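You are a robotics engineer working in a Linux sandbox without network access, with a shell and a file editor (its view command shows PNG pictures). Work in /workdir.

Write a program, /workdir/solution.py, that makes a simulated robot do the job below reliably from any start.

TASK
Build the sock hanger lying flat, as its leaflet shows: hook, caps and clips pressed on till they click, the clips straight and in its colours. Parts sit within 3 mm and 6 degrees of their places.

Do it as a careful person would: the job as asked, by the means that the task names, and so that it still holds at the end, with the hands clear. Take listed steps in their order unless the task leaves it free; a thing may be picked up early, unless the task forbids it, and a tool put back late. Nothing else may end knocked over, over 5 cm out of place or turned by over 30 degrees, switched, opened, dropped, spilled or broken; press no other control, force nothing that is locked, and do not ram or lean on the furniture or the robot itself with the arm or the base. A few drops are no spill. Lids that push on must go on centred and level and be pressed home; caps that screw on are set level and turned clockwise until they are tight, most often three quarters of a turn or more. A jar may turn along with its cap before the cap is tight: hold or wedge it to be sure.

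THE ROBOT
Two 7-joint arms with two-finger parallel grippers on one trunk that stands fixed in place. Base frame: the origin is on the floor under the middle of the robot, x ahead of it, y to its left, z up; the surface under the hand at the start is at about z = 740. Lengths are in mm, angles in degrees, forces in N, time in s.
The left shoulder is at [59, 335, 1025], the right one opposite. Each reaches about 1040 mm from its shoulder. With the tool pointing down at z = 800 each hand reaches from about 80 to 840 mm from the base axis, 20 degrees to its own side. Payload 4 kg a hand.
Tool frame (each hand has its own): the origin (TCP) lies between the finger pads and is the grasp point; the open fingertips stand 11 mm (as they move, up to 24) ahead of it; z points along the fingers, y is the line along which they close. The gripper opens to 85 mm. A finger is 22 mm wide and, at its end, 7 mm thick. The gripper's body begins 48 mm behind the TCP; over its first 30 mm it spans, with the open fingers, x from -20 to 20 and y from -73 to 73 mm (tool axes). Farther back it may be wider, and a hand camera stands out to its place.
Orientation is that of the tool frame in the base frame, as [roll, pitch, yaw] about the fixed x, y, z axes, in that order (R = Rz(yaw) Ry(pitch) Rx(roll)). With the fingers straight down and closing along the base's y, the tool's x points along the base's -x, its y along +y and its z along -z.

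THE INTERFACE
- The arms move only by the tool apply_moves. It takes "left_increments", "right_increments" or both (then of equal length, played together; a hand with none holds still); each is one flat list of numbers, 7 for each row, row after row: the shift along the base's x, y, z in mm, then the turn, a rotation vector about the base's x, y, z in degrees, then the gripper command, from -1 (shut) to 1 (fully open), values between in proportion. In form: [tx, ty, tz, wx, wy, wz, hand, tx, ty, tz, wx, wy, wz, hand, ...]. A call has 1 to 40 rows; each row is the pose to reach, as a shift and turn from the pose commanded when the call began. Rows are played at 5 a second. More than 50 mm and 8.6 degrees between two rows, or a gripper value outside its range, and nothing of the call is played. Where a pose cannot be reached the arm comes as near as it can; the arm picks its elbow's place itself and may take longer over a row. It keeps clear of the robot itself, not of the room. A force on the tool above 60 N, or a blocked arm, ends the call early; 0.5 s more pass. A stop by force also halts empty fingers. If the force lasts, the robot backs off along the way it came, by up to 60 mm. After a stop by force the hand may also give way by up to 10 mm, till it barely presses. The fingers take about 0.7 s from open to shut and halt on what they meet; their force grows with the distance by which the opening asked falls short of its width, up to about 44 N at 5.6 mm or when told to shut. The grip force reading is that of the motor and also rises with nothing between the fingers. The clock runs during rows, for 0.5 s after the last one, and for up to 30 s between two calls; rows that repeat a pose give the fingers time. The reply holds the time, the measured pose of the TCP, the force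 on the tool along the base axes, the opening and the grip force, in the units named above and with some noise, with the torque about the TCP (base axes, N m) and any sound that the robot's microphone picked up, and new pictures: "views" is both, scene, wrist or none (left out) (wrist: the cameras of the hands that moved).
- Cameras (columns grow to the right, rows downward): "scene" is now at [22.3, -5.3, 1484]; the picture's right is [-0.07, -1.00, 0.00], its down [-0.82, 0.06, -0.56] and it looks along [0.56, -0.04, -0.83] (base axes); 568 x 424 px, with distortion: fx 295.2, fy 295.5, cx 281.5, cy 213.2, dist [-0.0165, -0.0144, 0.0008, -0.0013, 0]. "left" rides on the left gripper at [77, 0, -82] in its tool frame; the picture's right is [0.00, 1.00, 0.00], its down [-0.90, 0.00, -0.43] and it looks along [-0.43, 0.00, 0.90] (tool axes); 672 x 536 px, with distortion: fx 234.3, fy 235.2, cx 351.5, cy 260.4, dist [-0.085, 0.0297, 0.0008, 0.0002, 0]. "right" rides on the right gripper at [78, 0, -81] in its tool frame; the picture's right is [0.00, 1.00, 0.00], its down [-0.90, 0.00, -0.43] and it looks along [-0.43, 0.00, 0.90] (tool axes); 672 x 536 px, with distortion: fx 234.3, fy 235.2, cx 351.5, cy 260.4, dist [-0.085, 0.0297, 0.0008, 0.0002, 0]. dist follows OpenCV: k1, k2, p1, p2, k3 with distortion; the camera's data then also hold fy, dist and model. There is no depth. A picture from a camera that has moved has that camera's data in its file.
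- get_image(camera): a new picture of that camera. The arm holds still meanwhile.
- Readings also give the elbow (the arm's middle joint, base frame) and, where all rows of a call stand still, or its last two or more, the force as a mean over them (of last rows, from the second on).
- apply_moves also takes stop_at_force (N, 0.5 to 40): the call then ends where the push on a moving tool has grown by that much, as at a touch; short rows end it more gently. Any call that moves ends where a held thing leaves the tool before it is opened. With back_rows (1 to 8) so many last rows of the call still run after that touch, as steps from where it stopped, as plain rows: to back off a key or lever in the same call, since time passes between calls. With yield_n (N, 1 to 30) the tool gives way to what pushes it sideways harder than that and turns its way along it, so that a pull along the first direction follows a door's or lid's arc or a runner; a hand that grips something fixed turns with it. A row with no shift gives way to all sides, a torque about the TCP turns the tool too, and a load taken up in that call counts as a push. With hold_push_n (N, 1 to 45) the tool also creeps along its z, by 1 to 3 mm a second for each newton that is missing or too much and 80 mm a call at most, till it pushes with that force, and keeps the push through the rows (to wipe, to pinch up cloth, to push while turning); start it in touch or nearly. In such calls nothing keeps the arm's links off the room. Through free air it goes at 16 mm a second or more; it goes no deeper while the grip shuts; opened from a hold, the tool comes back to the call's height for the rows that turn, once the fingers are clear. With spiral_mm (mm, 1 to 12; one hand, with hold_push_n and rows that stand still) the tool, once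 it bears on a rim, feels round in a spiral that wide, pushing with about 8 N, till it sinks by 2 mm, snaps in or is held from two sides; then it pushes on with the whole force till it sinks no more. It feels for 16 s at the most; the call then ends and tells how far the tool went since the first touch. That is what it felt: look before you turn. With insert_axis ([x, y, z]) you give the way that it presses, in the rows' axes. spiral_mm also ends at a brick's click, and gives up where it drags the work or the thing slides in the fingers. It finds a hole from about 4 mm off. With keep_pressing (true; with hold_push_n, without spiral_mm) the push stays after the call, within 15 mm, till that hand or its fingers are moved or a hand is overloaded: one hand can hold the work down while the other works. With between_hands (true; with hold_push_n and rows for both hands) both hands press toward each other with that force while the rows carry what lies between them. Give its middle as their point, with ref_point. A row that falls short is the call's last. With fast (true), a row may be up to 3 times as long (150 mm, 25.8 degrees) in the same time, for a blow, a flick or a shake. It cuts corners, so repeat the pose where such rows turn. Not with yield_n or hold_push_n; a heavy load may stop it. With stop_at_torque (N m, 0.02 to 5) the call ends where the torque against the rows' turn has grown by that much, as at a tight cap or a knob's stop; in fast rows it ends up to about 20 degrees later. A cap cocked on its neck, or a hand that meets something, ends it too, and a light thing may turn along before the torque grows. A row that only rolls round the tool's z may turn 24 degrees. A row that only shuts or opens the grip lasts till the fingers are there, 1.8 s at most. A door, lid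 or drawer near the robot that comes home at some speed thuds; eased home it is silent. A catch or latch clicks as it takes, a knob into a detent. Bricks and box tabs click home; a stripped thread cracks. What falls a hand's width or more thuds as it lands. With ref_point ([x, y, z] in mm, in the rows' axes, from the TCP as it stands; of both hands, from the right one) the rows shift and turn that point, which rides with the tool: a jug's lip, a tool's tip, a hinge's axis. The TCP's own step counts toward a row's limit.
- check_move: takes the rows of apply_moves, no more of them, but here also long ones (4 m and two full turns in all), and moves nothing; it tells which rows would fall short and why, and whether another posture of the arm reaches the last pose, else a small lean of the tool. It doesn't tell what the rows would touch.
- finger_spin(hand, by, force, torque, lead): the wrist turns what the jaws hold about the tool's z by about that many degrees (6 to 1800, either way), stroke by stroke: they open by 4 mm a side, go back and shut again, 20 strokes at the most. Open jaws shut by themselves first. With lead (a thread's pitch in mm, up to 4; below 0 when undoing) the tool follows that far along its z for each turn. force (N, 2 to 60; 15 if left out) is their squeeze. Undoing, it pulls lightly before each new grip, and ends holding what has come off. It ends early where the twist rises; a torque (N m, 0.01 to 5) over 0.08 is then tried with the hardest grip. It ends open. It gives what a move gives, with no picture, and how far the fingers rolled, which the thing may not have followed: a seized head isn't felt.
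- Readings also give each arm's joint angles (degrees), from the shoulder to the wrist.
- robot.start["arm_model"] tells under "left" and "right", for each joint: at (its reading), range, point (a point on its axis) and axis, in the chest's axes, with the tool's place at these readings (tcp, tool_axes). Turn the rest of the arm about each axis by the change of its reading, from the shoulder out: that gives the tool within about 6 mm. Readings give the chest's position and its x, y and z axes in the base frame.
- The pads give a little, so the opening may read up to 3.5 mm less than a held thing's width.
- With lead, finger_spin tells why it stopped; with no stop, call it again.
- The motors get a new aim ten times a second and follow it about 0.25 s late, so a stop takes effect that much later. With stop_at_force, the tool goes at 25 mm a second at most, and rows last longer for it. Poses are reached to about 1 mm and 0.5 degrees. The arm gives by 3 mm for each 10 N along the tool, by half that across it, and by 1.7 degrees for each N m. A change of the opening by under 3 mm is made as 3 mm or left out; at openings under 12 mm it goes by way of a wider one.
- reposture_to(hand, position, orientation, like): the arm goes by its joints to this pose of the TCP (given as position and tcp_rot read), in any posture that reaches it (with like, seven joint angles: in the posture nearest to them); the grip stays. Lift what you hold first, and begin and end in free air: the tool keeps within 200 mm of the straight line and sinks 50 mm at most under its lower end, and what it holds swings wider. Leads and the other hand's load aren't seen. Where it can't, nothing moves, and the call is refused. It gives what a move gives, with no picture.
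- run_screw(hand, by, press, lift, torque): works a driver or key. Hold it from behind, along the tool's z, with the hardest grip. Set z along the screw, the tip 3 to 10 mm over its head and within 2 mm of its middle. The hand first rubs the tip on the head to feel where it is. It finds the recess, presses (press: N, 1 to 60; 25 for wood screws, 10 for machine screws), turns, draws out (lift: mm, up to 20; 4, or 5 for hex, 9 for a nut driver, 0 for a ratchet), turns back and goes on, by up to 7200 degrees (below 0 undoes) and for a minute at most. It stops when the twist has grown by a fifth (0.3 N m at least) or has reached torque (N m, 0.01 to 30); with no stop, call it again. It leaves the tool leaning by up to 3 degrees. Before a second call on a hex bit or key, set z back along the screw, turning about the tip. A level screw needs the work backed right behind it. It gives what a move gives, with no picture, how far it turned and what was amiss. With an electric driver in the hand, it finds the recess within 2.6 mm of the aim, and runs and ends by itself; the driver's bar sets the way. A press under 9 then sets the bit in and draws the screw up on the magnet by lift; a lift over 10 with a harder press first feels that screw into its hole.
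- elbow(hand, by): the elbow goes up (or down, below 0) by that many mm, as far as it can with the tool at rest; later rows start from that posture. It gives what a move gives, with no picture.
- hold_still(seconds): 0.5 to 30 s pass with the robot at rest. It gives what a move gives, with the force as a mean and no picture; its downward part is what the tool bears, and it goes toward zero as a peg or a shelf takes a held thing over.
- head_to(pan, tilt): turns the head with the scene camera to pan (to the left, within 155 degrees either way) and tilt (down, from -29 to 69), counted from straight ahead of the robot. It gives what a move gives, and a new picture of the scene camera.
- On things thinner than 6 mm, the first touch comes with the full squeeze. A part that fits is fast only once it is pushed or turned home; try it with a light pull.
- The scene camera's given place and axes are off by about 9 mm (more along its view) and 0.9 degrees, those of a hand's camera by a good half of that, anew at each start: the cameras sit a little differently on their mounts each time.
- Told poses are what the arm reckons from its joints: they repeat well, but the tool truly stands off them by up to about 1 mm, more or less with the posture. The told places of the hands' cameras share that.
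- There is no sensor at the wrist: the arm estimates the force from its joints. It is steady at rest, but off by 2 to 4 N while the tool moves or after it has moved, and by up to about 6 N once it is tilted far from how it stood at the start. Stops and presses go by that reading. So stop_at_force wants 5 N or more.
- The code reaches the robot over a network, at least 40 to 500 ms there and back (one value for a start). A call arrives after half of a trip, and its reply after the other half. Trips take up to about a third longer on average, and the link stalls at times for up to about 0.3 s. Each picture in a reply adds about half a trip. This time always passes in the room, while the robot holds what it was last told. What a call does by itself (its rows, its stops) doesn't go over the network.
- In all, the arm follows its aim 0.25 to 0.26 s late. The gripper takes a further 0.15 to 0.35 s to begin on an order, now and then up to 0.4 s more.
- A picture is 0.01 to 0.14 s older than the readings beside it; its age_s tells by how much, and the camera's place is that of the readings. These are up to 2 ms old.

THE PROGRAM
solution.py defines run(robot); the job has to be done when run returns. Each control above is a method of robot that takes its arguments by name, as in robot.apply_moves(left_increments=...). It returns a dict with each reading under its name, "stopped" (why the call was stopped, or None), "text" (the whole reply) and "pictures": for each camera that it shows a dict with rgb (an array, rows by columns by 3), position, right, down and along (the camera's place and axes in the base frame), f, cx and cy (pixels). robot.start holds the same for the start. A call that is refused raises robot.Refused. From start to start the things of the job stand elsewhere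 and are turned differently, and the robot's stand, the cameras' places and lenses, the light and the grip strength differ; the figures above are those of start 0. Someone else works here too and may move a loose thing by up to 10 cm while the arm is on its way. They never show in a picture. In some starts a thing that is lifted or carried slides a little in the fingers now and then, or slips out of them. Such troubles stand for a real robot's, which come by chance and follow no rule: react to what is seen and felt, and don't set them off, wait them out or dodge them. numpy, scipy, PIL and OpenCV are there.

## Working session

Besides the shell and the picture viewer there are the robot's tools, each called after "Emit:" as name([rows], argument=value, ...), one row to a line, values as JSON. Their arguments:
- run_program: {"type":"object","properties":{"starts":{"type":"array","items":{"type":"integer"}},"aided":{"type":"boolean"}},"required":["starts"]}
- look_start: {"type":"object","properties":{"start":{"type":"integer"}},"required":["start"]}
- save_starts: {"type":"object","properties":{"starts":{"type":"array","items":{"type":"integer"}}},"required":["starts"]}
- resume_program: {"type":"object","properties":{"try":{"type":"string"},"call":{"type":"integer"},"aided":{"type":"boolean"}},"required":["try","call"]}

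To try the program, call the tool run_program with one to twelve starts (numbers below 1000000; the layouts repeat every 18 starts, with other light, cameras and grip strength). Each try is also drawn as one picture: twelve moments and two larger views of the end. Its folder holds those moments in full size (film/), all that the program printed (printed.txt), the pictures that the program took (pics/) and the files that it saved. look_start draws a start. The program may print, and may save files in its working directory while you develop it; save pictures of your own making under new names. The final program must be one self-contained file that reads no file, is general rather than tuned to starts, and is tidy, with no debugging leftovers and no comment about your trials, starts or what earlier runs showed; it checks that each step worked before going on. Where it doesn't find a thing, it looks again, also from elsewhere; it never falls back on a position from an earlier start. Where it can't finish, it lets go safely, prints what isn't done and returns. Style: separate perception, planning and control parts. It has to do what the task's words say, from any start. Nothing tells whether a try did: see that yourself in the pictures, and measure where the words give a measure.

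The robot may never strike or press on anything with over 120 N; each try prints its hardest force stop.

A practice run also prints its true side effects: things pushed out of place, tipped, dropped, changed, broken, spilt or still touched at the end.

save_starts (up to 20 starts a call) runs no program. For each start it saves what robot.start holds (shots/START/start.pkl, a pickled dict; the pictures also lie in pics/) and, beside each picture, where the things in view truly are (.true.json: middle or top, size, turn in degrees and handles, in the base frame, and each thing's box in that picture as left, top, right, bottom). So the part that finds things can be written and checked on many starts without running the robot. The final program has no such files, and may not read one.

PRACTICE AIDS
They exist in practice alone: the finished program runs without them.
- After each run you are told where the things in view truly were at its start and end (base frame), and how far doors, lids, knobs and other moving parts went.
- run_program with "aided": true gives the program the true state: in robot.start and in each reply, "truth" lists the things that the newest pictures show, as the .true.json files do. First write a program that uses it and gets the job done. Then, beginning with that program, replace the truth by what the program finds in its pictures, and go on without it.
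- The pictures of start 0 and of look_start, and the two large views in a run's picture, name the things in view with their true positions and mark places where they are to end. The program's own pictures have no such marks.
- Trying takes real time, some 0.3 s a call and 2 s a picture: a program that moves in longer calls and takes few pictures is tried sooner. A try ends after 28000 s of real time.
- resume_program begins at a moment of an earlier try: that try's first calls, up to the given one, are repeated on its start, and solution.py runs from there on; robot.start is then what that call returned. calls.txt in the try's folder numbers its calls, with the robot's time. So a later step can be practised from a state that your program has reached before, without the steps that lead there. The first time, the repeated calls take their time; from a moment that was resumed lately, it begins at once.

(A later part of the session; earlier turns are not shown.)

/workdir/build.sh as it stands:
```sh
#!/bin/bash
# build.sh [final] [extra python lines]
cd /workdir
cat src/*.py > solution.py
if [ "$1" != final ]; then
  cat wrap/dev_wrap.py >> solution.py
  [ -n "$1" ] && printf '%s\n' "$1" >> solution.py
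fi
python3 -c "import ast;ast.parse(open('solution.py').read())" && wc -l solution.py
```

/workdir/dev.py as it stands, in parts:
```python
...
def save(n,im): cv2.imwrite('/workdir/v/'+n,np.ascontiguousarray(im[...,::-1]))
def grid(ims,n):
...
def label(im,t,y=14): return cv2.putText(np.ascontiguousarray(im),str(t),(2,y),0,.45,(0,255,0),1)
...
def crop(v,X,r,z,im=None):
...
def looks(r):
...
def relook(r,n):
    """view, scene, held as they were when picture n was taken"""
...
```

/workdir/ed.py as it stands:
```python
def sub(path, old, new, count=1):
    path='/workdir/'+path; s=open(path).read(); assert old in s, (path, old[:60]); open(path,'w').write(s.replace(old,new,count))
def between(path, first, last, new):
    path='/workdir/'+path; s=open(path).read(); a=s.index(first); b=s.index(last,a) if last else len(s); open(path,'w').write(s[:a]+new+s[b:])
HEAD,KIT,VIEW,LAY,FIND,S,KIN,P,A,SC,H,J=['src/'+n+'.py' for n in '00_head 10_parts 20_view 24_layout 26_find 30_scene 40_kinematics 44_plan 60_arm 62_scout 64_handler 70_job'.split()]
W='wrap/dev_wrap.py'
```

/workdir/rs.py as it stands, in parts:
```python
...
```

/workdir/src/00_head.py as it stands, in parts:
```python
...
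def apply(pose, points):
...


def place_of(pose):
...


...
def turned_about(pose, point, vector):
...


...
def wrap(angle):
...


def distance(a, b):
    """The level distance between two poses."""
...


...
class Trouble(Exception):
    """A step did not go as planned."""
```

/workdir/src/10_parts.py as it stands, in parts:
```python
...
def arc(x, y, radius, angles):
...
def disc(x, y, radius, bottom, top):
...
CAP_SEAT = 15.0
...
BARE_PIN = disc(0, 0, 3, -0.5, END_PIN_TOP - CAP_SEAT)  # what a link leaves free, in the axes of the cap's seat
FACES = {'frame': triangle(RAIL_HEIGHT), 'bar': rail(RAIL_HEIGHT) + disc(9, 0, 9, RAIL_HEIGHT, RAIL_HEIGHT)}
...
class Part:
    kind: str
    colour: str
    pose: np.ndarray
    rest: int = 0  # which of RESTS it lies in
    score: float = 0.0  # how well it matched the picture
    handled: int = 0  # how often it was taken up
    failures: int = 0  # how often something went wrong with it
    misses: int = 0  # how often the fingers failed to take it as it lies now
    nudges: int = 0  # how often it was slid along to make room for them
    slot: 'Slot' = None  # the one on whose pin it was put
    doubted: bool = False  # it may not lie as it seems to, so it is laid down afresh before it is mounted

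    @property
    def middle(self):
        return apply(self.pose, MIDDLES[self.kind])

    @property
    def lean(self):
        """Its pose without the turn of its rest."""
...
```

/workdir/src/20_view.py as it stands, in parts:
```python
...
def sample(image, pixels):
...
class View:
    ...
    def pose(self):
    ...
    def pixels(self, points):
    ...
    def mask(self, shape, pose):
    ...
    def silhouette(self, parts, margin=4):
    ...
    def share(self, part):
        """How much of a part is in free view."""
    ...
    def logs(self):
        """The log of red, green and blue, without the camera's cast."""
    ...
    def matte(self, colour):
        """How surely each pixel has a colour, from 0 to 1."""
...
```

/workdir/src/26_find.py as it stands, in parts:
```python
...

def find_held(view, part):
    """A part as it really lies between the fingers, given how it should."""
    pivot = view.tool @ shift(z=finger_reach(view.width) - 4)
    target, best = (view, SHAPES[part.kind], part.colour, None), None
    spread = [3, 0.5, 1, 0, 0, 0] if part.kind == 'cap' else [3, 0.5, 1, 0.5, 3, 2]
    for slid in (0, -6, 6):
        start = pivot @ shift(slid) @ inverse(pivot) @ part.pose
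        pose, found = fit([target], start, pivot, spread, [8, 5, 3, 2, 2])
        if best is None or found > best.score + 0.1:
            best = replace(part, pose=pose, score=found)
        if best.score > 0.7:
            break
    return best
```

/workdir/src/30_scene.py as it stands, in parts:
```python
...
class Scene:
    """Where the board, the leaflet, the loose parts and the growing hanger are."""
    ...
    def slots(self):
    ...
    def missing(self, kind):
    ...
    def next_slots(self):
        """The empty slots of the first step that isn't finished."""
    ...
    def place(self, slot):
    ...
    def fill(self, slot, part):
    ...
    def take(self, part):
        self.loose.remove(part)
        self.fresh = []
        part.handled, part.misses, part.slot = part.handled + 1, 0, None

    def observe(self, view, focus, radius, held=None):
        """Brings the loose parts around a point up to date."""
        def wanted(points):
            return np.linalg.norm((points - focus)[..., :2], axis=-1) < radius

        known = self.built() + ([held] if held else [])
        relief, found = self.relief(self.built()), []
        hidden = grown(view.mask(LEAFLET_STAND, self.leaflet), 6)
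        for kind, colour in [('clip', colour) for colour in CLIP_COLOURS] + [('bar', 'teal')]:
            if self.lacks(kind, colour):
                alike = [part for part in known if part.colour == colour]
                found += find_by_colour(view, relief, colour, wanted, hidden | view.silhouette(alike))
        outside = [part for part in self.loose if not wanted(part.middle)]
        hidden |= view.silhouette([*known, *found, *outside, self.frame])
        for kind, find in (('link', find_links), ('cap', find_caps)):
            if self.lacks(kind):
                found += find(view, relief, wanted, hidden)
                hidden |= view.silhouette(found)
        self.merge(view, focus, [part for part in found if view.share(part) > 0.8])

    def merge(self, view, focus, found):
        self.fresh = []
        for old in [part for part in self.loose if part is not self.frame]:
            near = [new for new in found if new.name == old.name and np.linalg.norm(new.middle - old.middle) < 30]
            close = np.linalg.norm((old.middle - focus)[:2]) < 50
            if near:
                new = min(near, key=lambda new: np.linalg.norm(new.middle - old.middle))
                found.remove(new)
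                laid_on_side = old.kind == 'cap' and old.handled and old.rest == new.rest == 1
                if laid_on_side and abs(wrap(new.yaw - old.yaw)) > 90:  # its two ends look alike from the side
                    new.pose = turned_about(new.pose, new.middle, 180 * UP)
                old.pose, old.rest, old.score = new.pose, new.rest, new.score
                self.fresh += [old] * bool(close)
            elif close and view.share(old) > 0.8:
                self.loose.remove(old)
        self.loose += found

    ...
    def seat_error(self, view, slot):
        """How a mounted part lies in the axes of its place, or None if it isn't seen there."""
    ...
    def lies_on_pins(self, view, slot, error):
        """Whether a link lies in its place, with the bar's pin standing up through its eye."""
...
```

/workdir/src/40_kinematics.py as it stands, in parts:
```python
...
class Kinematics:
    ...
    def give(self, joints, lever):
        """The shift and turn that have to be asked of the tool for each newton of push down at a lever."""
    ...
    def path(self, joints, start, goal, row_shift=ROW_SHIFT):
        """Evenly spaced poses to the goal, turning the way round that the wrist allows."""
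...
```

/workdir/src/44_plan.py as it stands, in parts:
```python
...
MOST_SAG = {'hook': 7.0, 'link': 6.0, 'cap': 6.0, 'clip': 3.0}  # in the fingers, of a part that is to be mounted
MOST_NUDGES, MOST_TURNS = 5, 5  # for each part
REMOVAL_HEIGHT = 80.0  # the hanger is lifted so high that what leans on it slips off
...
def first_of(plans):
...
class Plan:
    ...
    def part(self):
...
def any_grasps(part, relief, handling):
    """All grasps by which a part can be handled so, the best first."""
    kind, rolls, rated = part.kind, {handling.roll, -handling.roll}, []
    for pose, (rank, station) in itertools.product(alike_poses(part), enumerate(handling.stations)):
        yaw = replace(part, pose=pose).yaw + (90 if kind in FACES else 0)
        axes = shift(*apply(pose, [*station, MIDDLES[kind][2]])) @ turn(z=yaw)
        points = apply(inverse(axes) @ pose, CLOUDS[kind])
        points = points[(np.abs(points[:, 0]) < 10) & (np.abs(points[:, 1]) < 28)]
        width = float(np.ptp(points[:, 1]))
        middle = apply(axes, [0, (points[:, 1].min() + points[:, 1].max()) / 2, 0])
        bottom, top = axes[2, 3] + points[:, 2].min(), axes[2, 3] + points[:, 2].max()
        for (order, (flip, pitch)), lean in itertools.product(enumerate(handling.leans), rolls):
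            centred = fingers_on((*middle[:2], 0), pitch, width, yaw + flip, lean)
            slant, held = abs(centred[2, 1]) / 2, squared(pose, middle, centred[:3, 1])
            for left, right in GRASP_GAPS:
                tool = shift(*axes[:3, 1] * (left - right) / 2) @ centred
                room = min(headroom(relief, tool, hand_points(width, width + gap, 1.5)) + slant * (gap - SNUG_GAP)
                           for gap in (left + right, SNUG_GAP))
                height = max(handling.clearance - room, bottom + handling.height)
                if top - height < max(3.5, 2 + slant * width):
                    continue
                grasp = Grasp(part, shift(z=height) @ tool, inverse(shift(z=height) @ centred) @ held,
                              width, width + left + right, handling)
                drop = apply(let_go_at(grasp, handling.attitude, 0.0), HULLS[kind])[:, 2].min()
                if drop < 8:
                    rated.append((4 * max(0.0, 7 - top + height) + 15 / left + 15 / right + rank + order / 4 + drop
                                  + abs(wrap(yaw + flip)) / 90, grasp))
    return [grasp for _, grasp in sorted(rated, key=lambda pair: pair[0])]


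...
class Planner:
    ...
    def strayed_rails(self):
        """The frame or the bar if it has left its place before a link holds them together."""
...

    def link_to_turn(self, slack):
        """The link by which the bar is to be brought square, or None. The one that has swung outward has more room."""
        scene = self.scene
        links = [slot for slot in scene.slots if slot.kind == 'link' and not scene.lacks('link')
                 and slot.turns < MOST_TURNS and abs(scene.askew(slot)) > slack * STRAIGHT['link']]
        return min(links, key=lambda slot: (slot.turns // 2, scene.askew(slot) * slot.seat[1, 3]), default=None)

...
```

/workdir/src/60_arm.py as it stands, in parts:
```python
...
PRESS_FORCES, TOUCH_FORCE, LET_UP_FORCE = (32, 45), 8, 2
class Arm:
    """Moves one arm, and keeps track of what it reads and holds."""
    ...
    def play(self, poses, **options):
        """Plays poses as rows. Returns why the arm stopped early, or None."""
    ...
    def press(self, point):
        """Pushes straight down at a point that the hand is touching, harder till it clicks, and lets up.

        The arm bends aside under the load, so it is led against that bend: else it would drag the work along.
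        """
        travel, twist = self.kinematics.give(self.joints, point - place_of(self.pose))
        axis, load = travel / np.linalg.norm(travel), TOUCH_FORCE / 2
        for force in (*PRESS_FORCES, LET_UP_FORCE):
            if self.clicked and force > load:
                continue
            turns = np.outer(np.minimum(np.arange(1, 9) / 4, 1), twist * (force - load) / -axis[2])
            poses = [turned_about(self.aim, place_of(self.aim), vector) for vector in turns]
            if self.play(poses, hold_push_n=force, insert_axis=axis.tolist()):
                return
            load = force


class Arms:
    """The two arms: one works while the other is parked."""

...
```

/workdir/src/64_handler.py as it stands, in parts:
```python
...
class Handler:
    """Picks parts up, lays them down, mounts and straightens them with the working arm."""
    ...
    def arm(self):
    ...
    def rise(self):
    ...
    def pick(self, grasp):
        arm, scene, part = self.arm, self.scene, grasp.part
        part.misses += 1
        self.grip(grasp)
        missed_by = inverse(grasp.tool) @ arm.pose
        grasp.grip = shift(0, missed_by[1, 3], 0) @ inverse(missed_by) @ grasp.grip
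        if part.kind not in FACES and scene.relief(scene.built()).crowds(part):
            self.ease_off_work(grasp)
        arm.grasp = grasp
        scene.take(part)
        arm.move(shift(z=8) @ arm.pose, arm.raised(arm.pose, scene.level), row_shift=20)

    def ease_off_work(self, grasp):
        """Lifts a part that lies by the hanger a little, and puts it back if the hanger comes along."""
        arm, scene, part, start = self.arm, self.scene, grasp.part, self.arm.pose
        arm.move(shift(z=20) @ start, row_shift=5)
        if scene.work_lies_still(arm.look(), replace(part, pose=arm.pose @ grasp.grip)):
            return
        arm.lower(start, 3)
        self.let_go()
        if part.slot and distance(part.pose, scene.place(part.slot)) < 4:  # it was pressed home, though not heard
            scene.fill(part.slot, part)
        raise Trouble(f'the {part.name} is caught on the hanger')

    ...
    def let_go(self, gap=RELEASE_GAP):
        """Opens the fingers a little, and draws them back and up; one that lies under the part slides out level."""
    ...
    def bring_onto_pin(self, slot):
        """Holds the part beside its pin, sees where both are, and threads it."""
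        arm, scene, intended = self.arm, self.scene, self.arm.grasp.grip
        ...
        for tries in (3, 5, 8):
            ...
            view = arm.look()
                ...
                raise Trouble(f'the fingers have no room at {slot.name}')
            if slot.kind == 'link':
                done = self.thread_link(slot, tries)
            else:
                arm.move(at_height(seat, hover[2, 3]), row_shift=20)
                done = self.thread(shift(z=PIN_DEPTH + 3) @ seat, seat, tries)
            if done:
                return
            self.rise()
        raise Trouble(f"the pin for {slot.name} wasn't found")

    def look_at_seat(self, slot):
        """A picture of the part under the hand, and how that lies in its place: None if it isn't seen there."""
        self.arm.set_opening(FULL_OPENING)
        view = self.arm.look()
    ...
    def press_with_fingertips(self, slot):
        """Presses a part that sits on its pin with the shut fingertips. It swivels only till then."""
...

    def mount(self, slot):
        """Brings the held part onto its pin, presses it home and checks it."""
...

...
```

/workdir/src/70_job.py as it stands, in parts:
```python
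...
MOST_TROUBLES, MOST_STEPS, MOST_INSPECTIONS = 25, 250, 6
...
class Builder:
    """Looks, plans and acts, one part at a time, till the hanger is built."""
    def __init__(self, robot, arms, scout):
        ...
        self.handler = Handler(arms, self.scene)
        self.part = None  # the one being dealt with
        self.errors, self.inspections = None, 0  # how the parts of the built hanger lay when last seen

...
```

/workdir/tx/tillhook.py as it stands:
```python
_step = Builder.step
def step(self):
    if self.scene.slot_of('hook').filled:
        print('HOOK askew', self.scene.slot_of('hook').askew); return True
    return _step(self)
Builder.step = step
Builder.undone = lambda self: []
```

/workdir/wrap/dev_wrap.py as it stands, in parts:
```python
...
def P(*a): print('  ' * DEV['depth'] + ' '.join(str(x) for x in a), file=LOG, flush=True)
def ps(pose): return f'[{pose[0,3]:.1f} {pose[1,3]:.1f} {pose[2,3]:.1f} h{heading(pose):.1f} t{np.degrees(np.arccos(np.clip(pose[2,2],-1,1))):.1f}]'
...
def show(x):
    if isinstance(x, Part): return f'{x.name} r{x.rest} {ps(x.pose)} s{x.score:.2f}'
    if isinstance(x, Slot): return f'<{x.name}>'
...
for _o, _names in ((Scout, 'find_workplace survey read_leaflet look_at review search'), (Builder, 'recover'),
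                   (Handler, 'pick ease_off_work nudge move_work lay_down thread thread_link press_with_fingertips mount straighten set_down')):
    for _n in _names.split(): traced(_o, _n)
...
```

```bash
cd /workdir && cat dev.py; cat t_track.py | head -30
```

```text
import pickle,glob,time,sys
for _f in sorted(glob.glob('/workdir/src/*.py')): exec(compile(open(_f).read(),_f,'exec'))
np.set_printoptions(suppress=True,precision=2,linewidth=200)
def data(s): return pickle.load(open(f'/workdir/data/{s}.pkl','rb'))
def save(n,im): cv2.imwrite('/workdir/v/'+n,np.ascontiguousarray(im[...,::-1]))
def grid(ims,n):
    h=max(i.shape[0] for i in ims); w=max(i.shape[1] for i in ims)
    ims=[np.pad(i,((0,h-i.shape[0]),(0,w-i.shape[1]),(0,0))) for i in ims]; ims+=[ims[0]*0]*(-len(ims)%n)
    return np.vstack([np.hstack(ims[i:i+n]) for i in range(0,len(ims),n)])
def label(im,t,y=14): return cv2.putText(np.ascontiguousarray(im),str(t),(2,y),0,.45,(0,255,0),1)
def nominal(D):
    F=np.array([t for t in D['things'] if 'frame' in t['name']][0]['centre'])
    fx,y0=515+50*round((F[0]-515)/50),-15+50*round((F[1]+15)/50)
    if abs(F[0]-548)<2: fx=615
    return fx-65,y0
def true_pose(t):
    k=t['name'].split()[-1]; c=(np.min(HULLS[k],0)+np.max(HULLS[k],0))/2
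    return shift(*t['centre'])@turn(z=t['yaw']+90)@shift(*-c)
def cast_of(D,side):
    bx,y0=nominal(D); X,Y=np.meshgrid(np.arange(-150,150,5)+bx,np.arange(-420,420,5)+y0); B=np.stack([X,Y,X*0+749],-1)
    p=[p for p in D['pics'] if p['side']==side and p['tag']=='cal'][1]; v=View(p,Camera(),p['tool'],p['width']); uv=v.pixels(B)
    l=sample(v.logs,uv)[sample(v.clear,uv)>0]; return np.median(l-l[:,1:2],0)-WOOD_TINT
def overlay(v,shape,pose,im=None,z=1,col=(0,255,0),colour=None):
    if im is None: im=cv2.resize(v.rgb,None,fx=z,fy=z,interpolation=cv2.INTER_CUBIC)
    px,n,_=v.outline(shape,inverse(v.pose)@pose)
    for q in (px+.5)*z-.5:
        x,y=np.round(q).astype(int)
        if 0<=x<im.shape[1] and 0<=y<im.shape[0]: im[y,x]=col
    return im
CAL=pickle.load(open('/workdir/data/cal.pkl','rb'))
def views_of(s,D=None):
    D=D or data(s); cams={side:Camera(CAL[s,side][0],CAL[s,side][1],True) for side in SIDES}; out=[]
    for p in D['pics']:
        v=View(p,cams[p['side']],p['tool'],p['width']); v.tag=p['tag'] if isinstance(p['tag'],str) else 'part'; v.side=p['side']; v.truth=p['truth']
        v.target=None if isinstance(p['tag'],str) else p['tag'][1]; out.append(v)
    return D,out
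def crop(v,X,r,z,im=None):
    c=v.pixels(np.array(X,float)); im=cv2.resize(v.rgb,None,fx=z,fy=z,interpolation=cv2.INTER_CUBIC) if im is None else im
    return cv2.getRectSubPix(im,(2*r*z,2*r*z),tuple((c+.5)*z))
LAY=pickle.load(open('/workdir/data/lay.pkl','rb'))
def hidden_of(s,v): return grown(v.mask(SHAPES['frame'],CAL[s,v.side][2])|v.mask(LEAFLET_STAND,LAY[s][2]),6)
import json
from PIL import Image
def run_dir(r): return sorted(glob.glob(f'/workdir/runs/*{r}*'))[-1]
_L={}
def looks(r):
    d=run_dir(r)
    if d not in _L: _L[d]=pickle.load(open(d+'/looks.pkl','rb'))
    return _L[d]['looks']
def relook(r,n):
    """view, scene, held as they were when picture n was taken"""
    d=run_dir(r); L=[l for l in looks(r) if l['n']==n][0]
    fs=sorted((f for f in glob.glob(d+'/pics/*.png') if not f.split('/')[-1].startswith('000')),key=lambda f:int(f.split('/')[-1].split('_')[0]))
    f=fs[len(fs)-len(looks(r))+[l['n'] for l in looks(r)].index(n)][:-4]; p=json.load(open(f+'.json')); p['rgb']=np.array(Image.open(f+'.png').convert('RGB'))
    v=View(p,Camera(L['mount'],L['cast'],L['calibrated']),L['tool'],L['width']); v.truth=L['truth']; v.number=n; S=L['scene']; sc=None
    if S:
        sc=Scene(S['board'],S['rim'],S['frame']); sc.leaflet=S['leaflet']
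        sc.loose=[sc.frame if q[0]=='frame' else Part(*q) for q in S['loose']]
        if S['slots']:
            cs=[c for c,_ in S['slots']]; sc.steps=building_steps(cs[-12:-6],cs[-6:])
            for s,(c,fl) in zip(sc.slots,S['slots']): s.filled=fl
        if S['bar'] is not None: sc.bar=Part('bar','teal',S['bar'])
    return v,sc,L['held'] and Part(*L['held'])
def draw_scene(v,sc,held=None,z=2):
    im=cv2.resize(v.rgb,None,fx=z,fy=z,interpolation=cv2.INTER_CUBIC)
    for p in sc.built(): overlay(v,SHAPES[p.kind],p.pose,im,z,(0,255,0))
    for p in sc.loose: overlay(v,SHAPES[p.kind],p.pose,im,z,(255,0,255))
    if held: overlay(v,SHAPES[held.kind],held.pose,im,z,(255,255,255))
    return im
from dev import *
def tp(v,k):
    t=[t for t in v.truth if k in t['name']][0]; return shift(*t['centre'][:2],0)@turn(z=t['yaw']+90)@shift(-25.5 if k=='frame' else -4.5)
r=sys.argv[1]; E=[]
for L in looks(r):
    n=L['n']
    if not L['scene'] or L['scene']['bar'] is None: continue
    v,sc,held=relook(r,n)
    if np.hypot(*(v.pose[:2,3]-sc.frame.pose[:2,3]+[50,0]))>230: continue
    s=f"{n} {L['side'][0]} {held.kind if held else '-':5s} h{v.pose[2,3]-749:.0f} "
    for rail in (sc.frame,sc.bar):
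        T=at_height(tp(v,rail.kind),sc.level); rail.pose=T@shift(2,-2)
    e=[]
    for rail in (sc.frame,sc.bar):
        T=at_height(tp(v,rail.kind),sc.level); f=sc.track(v,rail,held); d=rail.pose[:2,3]-T[:2,3]
        s+=f"| {rail.kind} {f:.2f} {d[0]:5.1f} {d[1]:5.1f} {heading(rail.pose):5.1f} "; e+=[f,*d]
    E.append(e)
    if len(sys.argv)>2: print(s)
print(np.mean(E,0),np.std(E,0))
```

```bash
cd /workdir && cat > t_dark.py <<'E'
from dev import *
def darkness(view, place):
    light = view.logs.max(2)
    pin = sample(light, view.pixels(apply(place, [[[x, y, 7] for x in (-2, 0, 2) for y in (-2, 0, 2)]])))
    board = sample(light, view.pixels(apply(place, [[[*p, -CAP_SEAT] for p in arc(0, 0, 30, range(0, 360, 20))]])))
    return np.median(board) - pin.max()
R=[]
for d in sorted(glob.glob('runs/04[03]*')+glob.glob('runs/03[45]*')):
    r=d.split('/')[-1]
    for L in looks(r):
        S=L['scene']
        if not S or not S['slots'] or not S['slots'][4][1] or not S['slots'][3][1] or sum(f for _,f in S['slots'][9:])>2 and not all(f for _,f in S['slots']): continue
        v,sc,held=relook(r,L['n'])
        for s in sc.slots:
            if s.kind=='cap':
                p=Part('cap','black',sc.place(s))
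                if v.share(p)>0.95 and distance(v.pose,p.pose)<0.9*(v.pose[2,3]-760) and not (held and (v.silhouette([held])&v.silhouette([p],1)).any()):
                    R.append((s.filled,s.base,darkness(v,p.pose),r,L['n'],s.name))
for f in (0,1):
    for b in ('frame','bar'):
        X=sorted([x for x in R if x[0]==f and x[1]==b],key=lambda x:x[2]); print(f,b,len(X),np.percentile([x[2] for x in X],[0,1,10,50,90,99,100]),[x[3:] for x in (X[:3] if f else X[-3:])])
E
python3 t_dark.py
```

```text
0 frame 19 [-0.43 -0.43 -0.38 -0.3  -0.22 -0.13 -0.12] [('035_start65', 287, "the frame's left cap"), ('035_start65', 289, "the frame's left cap"), ('043_start75', 222, "the frame's left cap")]
0 bar 14 [-0.07 -0.06 -0.03  0.06  0.14  0.16  0.17] [('034_start59', 270, "the bar's left cap"), ('040_start72', 313, "the bar's left cap"), ('043_start90', 302, "the bar's right cap")]
1 frame 534 [0.17 0.23 0.31 0.45 0.93 1.12 1.18] [('034_start62', 278, "the frame's right cap"), ('043_start80', 232, "the frame's right cap"), ('040_start72', 213, "the frame's right cap")]
1 bar 362 [-0.02  0.07  0.15  0.39  0.69  1.07  1.11] [('040_start73', 334, "the bar's left cap"), ('043_start90', 614, "the bar's left cap"), ('043_start79', 288, "the bar's left cap")]
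```

```bash
cd /workdir && cat > t_dark.py <<'E'
from dev import *
def feats(view, place):
    light = view.logs[...,1]
    px = view.pixels(apply(place, [[[x, y, 7] for x in (-3, 0, 3) for y in (-3, 0, 3)]]))
    board = np.median(sample(light, view.pixels(apply(place, [[[*p, -CAP_SEAT] for p in arc(0, 0, 30, range(0, 360, 20))]]))))
    return board - sample(light,px).max(), board-np.median(sample(light,px)), sample(view.matte('teal'),px).max(), sample(view.matte('teal'),px).mean()
R=[]
for d in sorted(glob.glob('runs/04[03]*')+glob.glob('runs/03[345]*')):
    r=d.split('/')[-1]
    for L in looks(r):
        S=L['scene']
        if not S or not S['slots'] or not (S['slots'][4][1] or S['slots'][3][1]) or sum(f for _,f in S['slots'][9:])>0 and not all(f for _,f in S['slots']): continue
        v,sc,held=relook(r,L['n'])
        for s in sc.slots:
            if s.kind=='cap' and sc.slots[3 if s.seat[1,3]>0 else 4].filled:
                p=Part('cap','black',sc.place(s))
                if v.share(p)>0.95 and distance(v.pose,p.pose)<1.0*(v.pose[2,3]-760) and not (held and (v.silhouette([held],1)&v.mask(BARE_PIN,p.pose)).any()):
                    R.append((s.filled,s.base,feats(v,p.pose),r,L['n'],s.name,crop(v,p.middle,20,3)))
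ims=[]
for f in (0,1):
    for b in ('frame','bar'):
        k=0 if b=='frame' else 2
        X=sorted([x for x in R if x[0]==f and x[1]==b],key=lambda x:x[2][k]*(1-k)); print(f,b,len(X)); print(np.percentile([x[2] for x in X],[0,1,10,50,90,99,100],axis=0).T)
        ims+=[label(x[-1],f'{x[2][k]:.2f}') for x in (X[:10] if f else X[-10:])]
save('dark.png',grid(ims,10))
E
python3 t_dark.py
```

```text
0 frame 40
[[-0.57 -0.57 -0.53 -0.42 -0.33 -0.29 -0.29]
 [-0.2  -0.2  -0.15 -0.05  0.04  0.08  0.09]
 [ 0.    0.    0.    0.    0.    0.    0.  ]
 [ 0.    0.    0.    0.    0.    0.    0.  ]]
0 bar 28
[[-0.32 -0.31 -0.26 -0.11 -0.04  0.02  0.03]
 [-0.21 -0.19 -0.06  0.05  0.1   0.13  0.13]
 [ 1.    1.    1.    1.    1.    1.    1.  ]
 [ 0.35  0.35  0.38  0.5   0.57  0.65  0.67]]
1 frame 561
[[-0.06  0.03  0.14  0.29  0.7   1.    1.04]
 [ 0.32  0.38  0.52  0.71  0.94  1.09  1.13]
 [ 0.    0.    0.    0.    0.    0.    0.  ]
 [ 0.    0.    0.    0.    0.    0.    0.  ]]
1 bar 371
[[-0.1  -0.06  0.03  0.25  0.6   0.95  1.12]
 [ 0.2   0.3   0.4   0.61  0.83  1.12  1.21]
 [ 0.    0.    0.    0.    0.    0.    0.  ]
 [ 0.    0.    0.    0.    0.    0.    0.  ]]
```

View /workdir/v/dark.png

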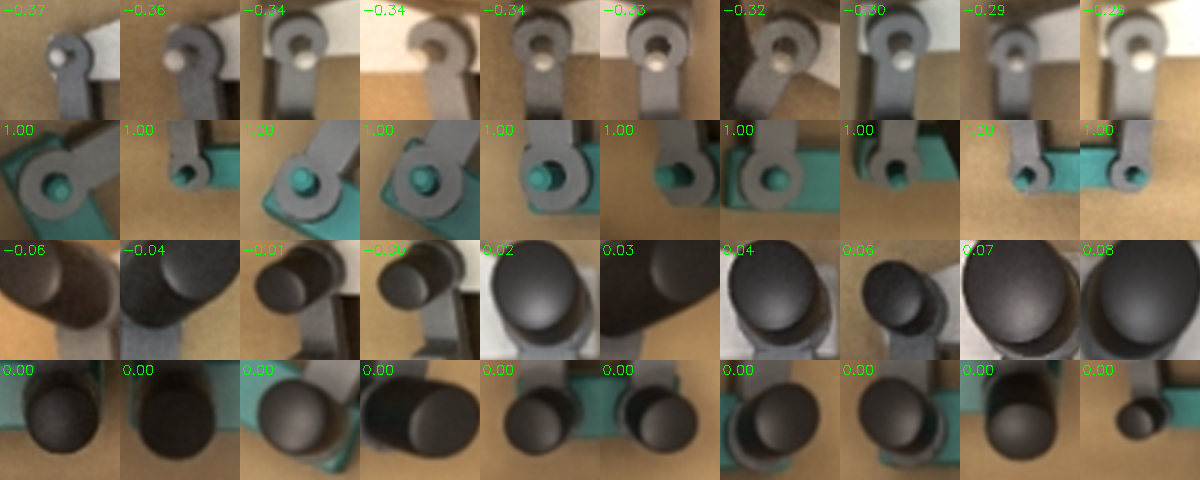

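```bash
cd /workdir && python3 - <<'E'
import sys; sys.path.insert(0,'/workdir')
from ed import *
sub(A,'''        The arm bends aside under the load, so it is led against that bend: else it would drag the work along.
        """
        travel, twist = self.kinematics.give(self.joints, point - place_of(self.pose))
        axis, load = travel / np.linalg.norm(travel), TOUCH_FORCE / 2
        for force in (*PRESS_FORCES, LET_UP_FORCE):
            if self.clicked and force > load:
                continue
            turns = np.outer(np.minimum(np.arange(1, 9) / 4, 1), twist * (force - load) / -axis[2])
            poses = [turned_about(self.aim, place_of(self.aim), vector) for vector in turns]
            if self.play(poses, hold_push_n=force, insert_axis=axis.tolist()):
                return
            load = force
''','''        The arm bends aside under the load, so it is led against that bend: else it would drag the work along.
        Where it bends far, it counts as blocked at the end of a push and lets up by itself.
        """
        travel, twist = self.kinematics.give(self.joints, point - place_of(self.pose))
        axis, load = travel / np.linalg.norm(travel), TOUCH_FORCE / 2
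        for force in (*PRESS_FORCES, LET_UP_FORCE):
            if force == load or self.clicked and force > load:
                continue
            rows = np.arange(max(8, (force - load) // 4)) + 1
            turns = np.outer(np.minimum(2 * rows / len(rows), 1), twist * (force - load) / -axis[2])
            poses = [turned_about(self.aim, place_of(self.aim), vector) for vector in turns]
            stopped = self.play(poses, hold_push_n=force, insert_axis=axis.tolist())
            if stopped and 'blocked' not in stopped:
                return
            load = LET_UP_FORCE if stopped else force
''')
sub(KIT,'''    nudges: int = 0  # how often it was slid along to make room for them
    slot: 'Slot' = None  # the one on whose pin it was put
''','''    tried: tuple = ()  # the tool's poses in which they failed
    nudges: int = 0  # how often it was slid along to make room for them
    slot: 'Slot' = None  # the one on whose pin it sits
    presses: int = 0  # how often the fingertips came to press it home there
''')
sub(FIND,'''def find_held(view, part):''','''def is_capped(view, seat):
    """Whether something dark covers the white or teal pin at a cap's seat."""
    pin = view.pixels(apply(seat, [[[x, y, 7] for x in (-3, 0, 3) for y in (-3, 0, 3)]]))
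    around = view.pixels(apply(seat, disc(0, 0, 30, -CAP_SEAT, -CAP_SEAT)))
    light = sample(view.logs[..., 1], pin) - np.median(sample(view.logs[..., 1], around))
    return light.max() < 0.15 and np.median(light) < -0.18 and sample(view.matte('teal'), pin).max() < 0.5


def find_held(view, part):''')
sub(S,'''        part.handled, part.misses, part.slot = part.handled + 1, 0, None
''','''        part.handled, part.misses, part.tried, part.slot, part.presses = part.handled + 1, 0, (), None, 0
''')
sub(S,'''        self.merge(view, focus, [part for part in found if view.share(part) > 0.8])
''','''        for slot in self.next_slots():
            if slot.kind not in FACES and not held and wanted(place_of(self.place(slot))):
                found = self.with_threaded(view, slot, found)
        self.merge(view, focus, [part for part in found if view.share(part) > 0.8])

    def with_threaded(self, view, slot, found):
        """The parts found, amended if one sits loosely on a slot's pin: it would seem to lie on top of that."""
        place = self.place(slot)
        near = [part for part in found if part.kind == slot.kind and distance(part.pose, place) < 10]
        likely = is_capped(view, place) if slot.kind == 'cap' else any(
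            part.rest == 0 and part.colour == slot.colour for part in near)
        error = self.seat_error(view, slot) if likely else None
        if error is None or np.hypot(*error[:2, 3]) > 3:
            return found
        return [part for part in found if part not in near] + [Part(slot.kind, slot.colour, place @ error, slot=slot)]
''')
sub(S,'''old.pose, old.rest, old.score = new.pose, new.rest, new.score''','''old.pose, old.rest, old.score, old.slot = new.pose, new.rest, new.score, new.slot''')
sub(P,'''MOST_NUDGES, MOST_TURNS = 5, 5  # for each part''','''MOST_NUDGES, MOST_TURNS, MOST_PRESSES = 5, 5, 2  # for each part''')
sub(P,'''                                  + abs(wrap(yaw + flip)) / 90, grasp))''','''                                  + abs(wrap(yaw + flip)) / 90
                                  + sum(3 for other in part.tried if distance(tool, other) < 8), grasp))''')
sub(P,'''    def link_to_turn(self, slack):''','''    def part_to_press(self):
        """A part that sits on its pin but hasn't clicked, or None. One that won't click is taken off again."""
        return first_of(part for part in self.scene.loose
                        if part.slot and part.kind != 'link' and part.presses < MOST_PRESSES)

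    def link_to_turn(self, slack):''')
sub(H,'''        part.misses += 1
''','''        part.misses, part.tried = part.misses + 1, (*part.tried, grasp.tool)
''')
sub(H,'''        if part.slot and distance(part.pose, scene.place(part.slot)) < 4:  # it was pressed home, though not heard''','''        if part.slot:  # it was pressed home, though not heard''')
sub(H,'''    def mount(self, slot):''','''    def press_home(self, part):
        """Presses a part that sits on its pin till it clicks, and checks it."""
        slot, part.presses = part.slot, part.presses + 1
        self.press_with_fingertips(slot)
        if not self.arm.clicked:
            raise Trouble(f"{slot.name} didn't click")
        self.scene.fill(slot, part)
        self.rise()
        self.look_at_seat(slot)

    def mount(self, slot):''')
sub(H,'''        if slot.kind == 'link':
            view, error = self.look_at_seat(slot)
            if not scene.lies_on_pins(view, slot, error):
                raise Trouble(f"{slot.name} doesn't lie on its pins")
            return scene.fill(slot, part)
        if not slot.filled:
            self.press_with_fingertips(slot)
            if not self.arm.clicked:
                raise Trouble(f"{slot.name} didn't click")
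            scene.fill(slot, part)
            self.rise()
        self.look_at_seat(slot)
''','''        if slot.kind == 'link':
            view, error = self.look_at_seat(slot)
            if not scene.lies_on_pins(view, slot, error):
                raise Trouble(f"{slot.name} doesn't lie on its pins")
            scene.fill(slot, part)
        elif slot.filled:
            self.look_at_seat(slot)
        else:
            self.press_home(part)
''')
sub(J,'''        self.part = None
        for rail in self.planner.strayed_rails():''','''        self.part = self.planner.part_to_press()
        if self.part:
            self.handler.press_home(self.part)
            return False
        for rail in self.planner.strayed_rails():''')
sub(W,"thread_link press_with_fingertips","thread_link press_home press_with_fingertips")
sub(W,"{ps(x.pose)} s{x.score:.2f}'","{ps(x.pose)} s{x.score:.2f}' + (f' on<{x.slot.name}>' if x.slot else '')")
E
awk 'length>120' src/*.py; grep -n "\.slot\b" src/*.py
```

```text
src/30_scene.py:109:        part.handled, part.misses, part.tried, part.slot, part.presses = part.handled + 1, 0, (), None, 0
src/30_scene.py:156:                old.pose, old.rest, old.score, old.slot = new.pose, new.rest, new.score, new.slot
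src/44_plan.py:340:                        if part.slot and part.kind != 'link' and part.presses < MOST_PRESSES)
src/64_handler.py:69:        if part.slot:  # it was pressed home, though not heard
src/64_handler.py:70:            scene.fill(part.slot, part)
src/64_handler.py:198:        relief = scene.relief([part for part in scene.others(None) if part.slot is not slot])
src/64_handler.py:242:        slot, part.presses = part.slot, part.presses + 1
src/64_handler.py:258:        part.pose, part.slot, slot.askew = scene.place(slot), slot, 0.0
src/70_job.py:43:        if link and isinstance(plan, Plan) and plan.slot:
src/70_job.py:52:        return self.handler.mount(plan.slot) if plan.slot else self.handler.lay_down(plan.target)
```

```bash
cd /workdir && ./build.sh 'MOST_TROUBLES = 3; MOST_STEPS = 22' && cat tx/tillhook.py >> solution.py
```

```text
2879 solution.py
```

Emit:
resume_program(try="051_start86", call=117)

```text
start 86: the program ran to its end; ended at 349 s after 57 calls; force stops 0; side effects: none; picture: runs/057_start86/film.png
truly, at the start (base frame, mm): white hanger frame middle [715.0, -13.0, 760.0], turned -89.0 degrees; teal hanger bar middle [471.0, 79.0, 757.0], turned 84.0 degrees; grey hanger link middle [770.0, 229.0, 755.0], turned 69.0 degrees; grey hanger link middle [781.0, -423.0, 755.0], turned 123.0 degrees; teal hanger hook middle [736.0, -238.0, 756.0], turned -116.0 degrees; black press cap middle [717.0, 420.0, 755.0], turned -44.0 degrees; black press cap middle [752.0, 372.0, 755.0], turned 122.0 degrees; black press cap middle [819.0, -334.0, 755.0], turned 95.0 degrees; black press cap middle [903.0, -295.0, 746.0], turned 21.0 degrees; red hanger clip middle [549.0, 228.0, 756.0], turned 179.0 degrees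; yellow hanger clip middle [518.0, -206.0, 756.0], turned -31.0 degrees; blue hanger clip middle [648.0, 124.0, 756.0], turned -9.0 degrees; blue hanger clip middle [625.0, -209.0, 756.0], turned -50.0 degrees; yellow hanger clip middle [503.0, -460.0, 755.0], turned 35.0 degrees; red hanger clip middle [515.0, 379.0, 756.0], turned 140.0 degrees; blue hanger clip middle [602.0, -119.0, 756.0], turned -135.0 degrees
truly, at the end (base frame, mm): white hanger frame middle [716.0, -15.0, 760.0], turned -90.0 degrees; teal hanger bar middle [471.0, 79.0, 757.0], turned 84.0 degrees; grey hanger link middle [770.0, 229.0, 755.0], turned 69.0 degrees; grey hanger link middle [781.0, -423.0, 755.0], turned 123.0 degrees; teal hanger hook middle [774.0, -16.0, 756.0], turned -91.0 degrees; black press cap middle [717.0, 420.0, 755.0], turned -44.0 degrees; black press cap middle [752.0, 372.0, 755.0], turned 122.0 degrees; black press cap middle [819.0, -334.0, 755.0], turned 95.0 degrees; black press cap middle [903.0, -295.0, 746.0], turned 21.0 degrees; red hanger clip middle [549.0, 228.0, 756.0], turned 179.0 degrees; yellow hanger clip middle [518.0, -206.0, 756.0], turned -31.0 degrees; blue hanger clip middle [708.0, -314.0, 756.0], turned -89.0 degrees; blue hanger clip middle [599.0, -219.0, 756.0], turned -89.0 degrees; yellow hanger clip middle [503.0, -461.0, 755.0], turned 35.0 degrees; red hanger clip middle [515.0, 379.0, 756.0], turned 140.0 degrees; blue hanger clip middle [661.0, -374.0, 756.0], turned -89.0 degrees
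truly, parts that move: hall door turns from 0 (shut) to 100 (open) degrees: 0 at the start, 0 to 0 on the way, 0 at the end
HOOK askew -1.389925194033034
The sock hanger is built.
```

```bash
cd /workdir && n=$(grep -n "> fill" runs/057_start86/log.txt | head -1 | cut -d: -f1); ./lg 057_start86 $n $((n+45)); ./build.sh 'MOST_TROUBLES = 3; MOST_STEPS = 22; MOST_PRESSES = 0' && cat tx/tillhook.py >> solution.py
```

```text
> fill <the frame> white frame r0 [689.6 -14.1 h0.6] s0.00
< next_plan Plan(right G(teal hook r0 [737.9 -13.6 h-0.8] s0.86 tool[787.1 -14.4 774.8 y-0.8 p20.0 r-0.0] w51.4 o77.4) -> [736.5 -156.4 h0.7]) (0.2s)
> look_at teal hook r0 [737.9 -13.6 h-0.8] s0.86 -0.85
 #43 324s r 5 [758.5 -20.6 835.5 y-1.5 p21.1 r4.6] F [-2. 1. -2.] w85.0
 #44 picture 045_right
 seat the hook [-0.7 0.3 0.0 h-1.9]
 observe view45 [781.86 -14.26 756.27] 110 (1.0s)
 fresh teal hook r0 [736.9 -13.3 h-1.3] s0.00 on<the hook> moved [-0.94 0.27 0. ]
> press_home teal hook r0 [736.9 -13.3 h-1.3] s0.00 on<the hook>
 > press_with_fingertips <the hook>
 #45 326s r 2 [747.6 -13.4 816.7 y-1.3 p20.1 r0.1] F [-2. 2. -3.] w85.0
 #46 327s r 1 [747.9 -13.6 817.5 y-1.3 p20.2 r0.1] F [-2. 2. -3.] w85.0
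 #47 picture 048_right
 track frame 0.97 [688.4 -14.1 h0.5] moved [-1.2 -0.0 0.0 h-0.1]
 seat the hook [0.1 -0.1 0.0 h-1.5]
 #48 330s r 1 [747.9 -13.6 817.4 y-1.3 p20.2 r0.1] F [-2. 2. -3.] w0.0
 #49 331s r 3 [745.7 -14.0 801.1 y-0.9 p19.7 r0.1] F [-2. 3. -3.] w0.0
 #50 334s r 11 [746.6 -13.1 789.6 y-0.8 p19.9 r-0.3] F [-2. 2. 1.] w0.0 s8
 > press [743.69 -13.79 763.27]
 #51 337s r 8 [747.5 -12.7 790.2 y-1.1 p20.0 r-0.4] F [-1. 2. 29.] w0.0 H32 STOP locked
 #52 340s r 10 [747.7 -12.8 788.3 y-1.2 p19.8 r-0.7] F [-0. 2. 39.] w0.0 H45 STOP locked HEARD snap
 > fill <the hook> teal hook r0 [736.9 -13.3 h-1.3] s0.00 on<the hook>
 #53 341s r 3 [747.9 -13.1 816.2 y-1.2 p19.9 r-0.6] F [ 1. 2. -3.] w0.0
 #54 343s r 1 [747.7 -12.9 816.3 y-1.2 p19.9 r-0.6] F [ 1. 2. -3.] w85.0
 #55 picture 056_right
 track frame 0.97 [688.8 -14.5 h0.4] moved [0.4 -0.4 0.0 h-0.2]
 seat the hook [0.6 0.0 0.0 h-1.4]
> set_down
#56 345s r 2 [747.7 -12.9 816.3 y-1.2 p19.9 r-0.6] F [ 0. 2. -3.] w85.0
#57 349s r 16 [250.2 -399.8 999.7 y-0.2 p0.1 r0.3] F [ 1. 3. -1.] w85.0
END 57 calls 349.0 s; cpu 28
2879 solution.py
```

Emit:
resume_program(try="051_start86", call=117)

```text
start 86: the program ran to its end; ended at 394 s after 82 calls; force stops 0; side effects: none; picture: runs/058_start86/film.png
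truly, at the start (base frame, mm): white hanger frame middle [715.0, -13.0, 760.0], turned -89.0 degrees; teal hanger bar middle [471.0, 79.0, 757.0], turned 84.0 degrees; grey hanger link middle [770.0, 229.0, 755.0], turned 69.0 degrees; grey hanger link middle [781.0, -423.0, 755.0], turned 123.0 degrees; teal hanger hook middle [736.0, -238.0, 756.0], turned -116.0 degrees; black press cap middle [717.0, 420.0, 755.0], turned -44.0 degrees; black press cap middle [752.0, 372.0, 755.0], turned 122.0 degrees; black press cap middle [819.0, -334.0, 755.0], turned 95.0 degrees; black press cap middle [903.0, -295.0, 746.0], turned 21.0 degrees; red hanger clip middle [549.0, 228.0, 756.0], turned 179.0 degrees; yellow hanger clip middle [518.0, -206.0, 756.0], turned -31.0 degrees; blue hanger clip middle [648.0, 124.0, 756.0], turned -9.0 degrees; blue hanger clip middle [625.0, -209.0, 756.0], turned -50.0 degrees; yellow hanger clip middle [503.0, -460.0, 755.0], turned 35.0 degrees; red hanger clip middle [515.0, 379.0, 756.0], turned 140.0 degrees; blue hanger clip middle [602.0, -119.0, 756.0], turned -135.0 degrees
truly, at the end (base frame, mm): white hanger frame middle [716.0, -16.0, 760.0], turned -89.0 degrees; teal hanger bar middle [471.0, 79.0, 757.0], turned 84.0 degrees; grey hanger link middle [770.0, 229.0, 755.0], turned 69.0 degrees; grey hanger link middle [781.0, -423.0, 755.0], turned 123.0 degrees; teal hanger hook middle [774.0, -16.0, 756.0], turned -89.0 degrees; black press cap middle [717.0, 420.0, 755.0], turned -44.0 degrees; black press cap middle [752.0, 372.0, 755.0], turned 122.0 degrees; black press cap middle [819.0, -334.0, 755.0], turned 95.0 degrees; black press cap middle [903.0, -295.0, 746.0], turned 21.0 degrees; red hanger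 clip middle [549.0, 228.0, 756.0], turned 179.0 degrees; yellow hanger clip middle [518.0, -206.0, 756.0], turned -31.0 degrees; blue hanger clip middle [708.0, -314.0, 756.0], turned -89.0 degrees; blue hanger clip middle [599.0, -219.0, 756.0], turned -89.0 degrees; yellow hanger clip middle [503.0, -461.0, 755.0], turned 35.0 degrees; red hanger clip middle [515.0, 379.0, 756.0], turned 140.0 degrees; blue hanger clip middle [661.0, -374.0, 756.0], turned -89.0 degrees
truly, parts that move: hall door turns from 0 (shut) to 100 (open) degrees: 0 at the start, 0 to 0 on the way, 0 at the end
HOOK askew 0.6711480312353534
The sock hanger is built.
```

```bash
cd /workdir && cat > tx/faults.py <<'E'
MOST_TROUBLES = 14; MOST_STEPS = 70
FA = dict(link=0, cap=0, clip=0, mute=0)
_lop = Scene.lies_on_pins
def lop(self, *a):
    FA['link'] += 1
    return FA['link'] != 2 and _lop(self, *a)
Scene.lies_on_pins = lop
_press = Arm.press
def press(self, point):
    if FA['mute']: FA['mute'] -= 1; P('MUTED PRESS'); return
    _press(self, point)
Arm.press = press
_bop = Handler.bring_onto_pin
def bop(self, slot):
    _bop(self, slot)
    if slot.kind in ('cap', 'clip'):
        FA[slot.kind] += 1; n = FA[slot.kind]
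        if n == 1: FA['mute'] = 2
        if n == 3: FA['mute'] = 3
        if n == 2: self.let_go(); raise Trouble('INJECTED loss on ' + slot.name)
Handler.bring_onto_pin = bop
_step = Builder.step
def step(self):
    return len(self.scene.missing('clip')) <= 8 or _step(self)
Builder.step = step
E
./lg 043_start79 g "fill|pick" | head -20; n=$(grep -n "fill <the bar>" runs/043_start79/log.txt | tail -1 | cut -d: -f1); ./lg 043_start79 $((n-5)) $((n+12))
```

```text
89:> fill <the frame> white frame r0 [640.1 34.2 748.8 h-0.0] s0.00
100:> pick G(black cap r0 [742.7 61.3 748.8 h0.0] s0.98 tool[741.2 61.3 776.3 y-0.0 p8.0 r-0.0] w16.0 o42.0)
123:> pick G(red clip r0 [467.1 162.7 748.8 h95.7] s0.76 tool[469.6 137.4 776.3 y95.7 p8.0 r-0.0] w18.0 o44.0)
147:> pick G(teal hook r0 [765.3 -48.5 748.8 h-101.4] s0.84 tool[754.8 -100.5 772.9 y78.6 p8.0 r-0.0] w51.4 o77.4)
173:> pick G(blue clip r0 [642.2 -215.2 748.8 h-97.7] s0.84 tool[645.6 -190.0 776.3 y-97.7 p8.0 r-0.0] w18.0 o44.0)
201:> pick G(teal hook r0 [517.7 -194.4 748.8 h0.4] s0.83 tool[515.4 -194.5 781.9 y0.4 p12.0 r-0.0] w15.0 o31.0)
230: > fill <the hook> teal hook r0 [687.6 34.4 748.8 h-0.0] s0.83
245:> pick G(teal bar r0 [528.3 2.4 748.8 h-179.2] s0.97 tool[523.7 3.7 775.9 y-89.2 p8.0 r-0.0] w27.0 o53.0)
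269:> fill <the bar> teal bar r0 [545.3 33.3 748.8 h-0.1] s0.96
280:> pick G(grey link r0 [737.2 261.6 748.8 h-103.9] s0.82 tool[736.6 259.3 777.1 y76.1 p12.0 r-0.0] w12.0 o28.0)
310: > fill <the left link> grey link r0 [593.5 183.6 758.8 h-0.0] s0.82
321:> pick G(grey link r0 [735.3 -201.4 748.8 h158.9] s0.85 tool[733.9 -200.8 776.4 y-21.1 p8.0 r-0.0] w12.0 o38.0)
344:> pick G(grey link r0 [705.7 -181.0 748.8 h0.1] s0.76 tool[703.4 -181.0 777.1 y0.1 p12.0 r-0.0] w12.0 o28.0)
373: > fill <the right link> grey link r0 [594.2 -116.1 758.8 h0.1] s0.76
383:> pick G(black cap r0 [698.4 -327.7 748.8 h0.0] s0.97 tool[696.1 -327.7 776.6 y-0.0 p12.0 r-0.0] w16.0 o32.0)
402: > fill <the frame's right cap> black cap r0 [641.8 -115.6 763.8 h0.1] s0.97
418:> pick G(black cap r0 [831.9 -281.8 739.8 h0.0] s0.97 tool[829.6 -281.8 767.6 y-0.0 p12.0 r-0.0] w16.0 o32.0)
437: > fill <the bar's right cap> black cap r0 [545.4 -116.0 763.8 h0.2] s0.97
454:> pick G(black cap r0 [706.8 118.7 748.8 h0.0] s0.98 tool[704.5 118.7 776.6 y-0.0 p12.0 r-0.0] w16.0 o32.0)
474: > fill <the frame's left cap> black cap r0 [641.1 184.8 763.8 h0.3] s0.98
 #142 269s r reposture_to [548.3 32.6 879.8 y90.3 p8.5 r0.3] F [ 0. -2. -3.] w85.1
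 #143 270s r 3 [544.8 51.8 937.6 y89.9 p12.2 r-0.3] F [0. 0. 0.] w85.1
 #144 picture 145_right
 observe view145 [544.72 34.62 753.85] 110 (1.3s)
 fresh teal bar r0 [545.3 33.3 748.8 h-0.1] s0.96 moved [ 0.54 -1.31 -0. ]
> fill <the bar> teal bar r0 [545.3 33.3 748.8 h-0.1] s0.96
< next_plan Plan(left G(grey link r0 [737.3 262.4 748.8 h-103.8] s0.80 tool[736.7 260.1 777.1 y76.2 p12.0 r-0.0] w12.0 o28.0) -> <the left link>) (0.1s)
#145 275s r 14 [249.7 -399.8 999.2 y0.0 p-0.1 r-0.1] F [ 1. 0. -2.] w85.1
> look_at grey link r0 [737.3 262.4 748.8 h-103.8] s0.80 76.16
 #146 279s l 13 [734.4 252.2 836.0 y76.1 p11.9 r-0.0] F [-0. 1. -1.] w84.7
 #147 picture 148_left
 observe view148 [737.27 262.37 753.85] 110 (1.2s)
 fresh grey link r0 [737.2 261.6 748.8 h-103.9] s0.82 moved [-0.07 -0.8 0. ]
< next_plan Plan(left G(grey link r0 [737.2 261.6 748.8 h-103.9] s0.82 tool[736.6 259.3 777.1 y76.1 p12.0 r-0.0] w12.0 o28.0) -> <the left link>) (0.0s)
> pick G(grey link r0 [737.2 261.6 748.8 h-103.9] s0.82 tool[736.6 259.3 777.1 y76.1 p12.0 r-0.0] w12.0 o28.0)
 #148 282s l 5 [736.7 259.0 801.4 y76.0 p12.0 r0.1] F [0. 2. 0.] w28.3
```

```bash
cd /workdir && python3 rs.py 043_start79 147 tx/faults.py
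```

```text
2879 solution.py
```

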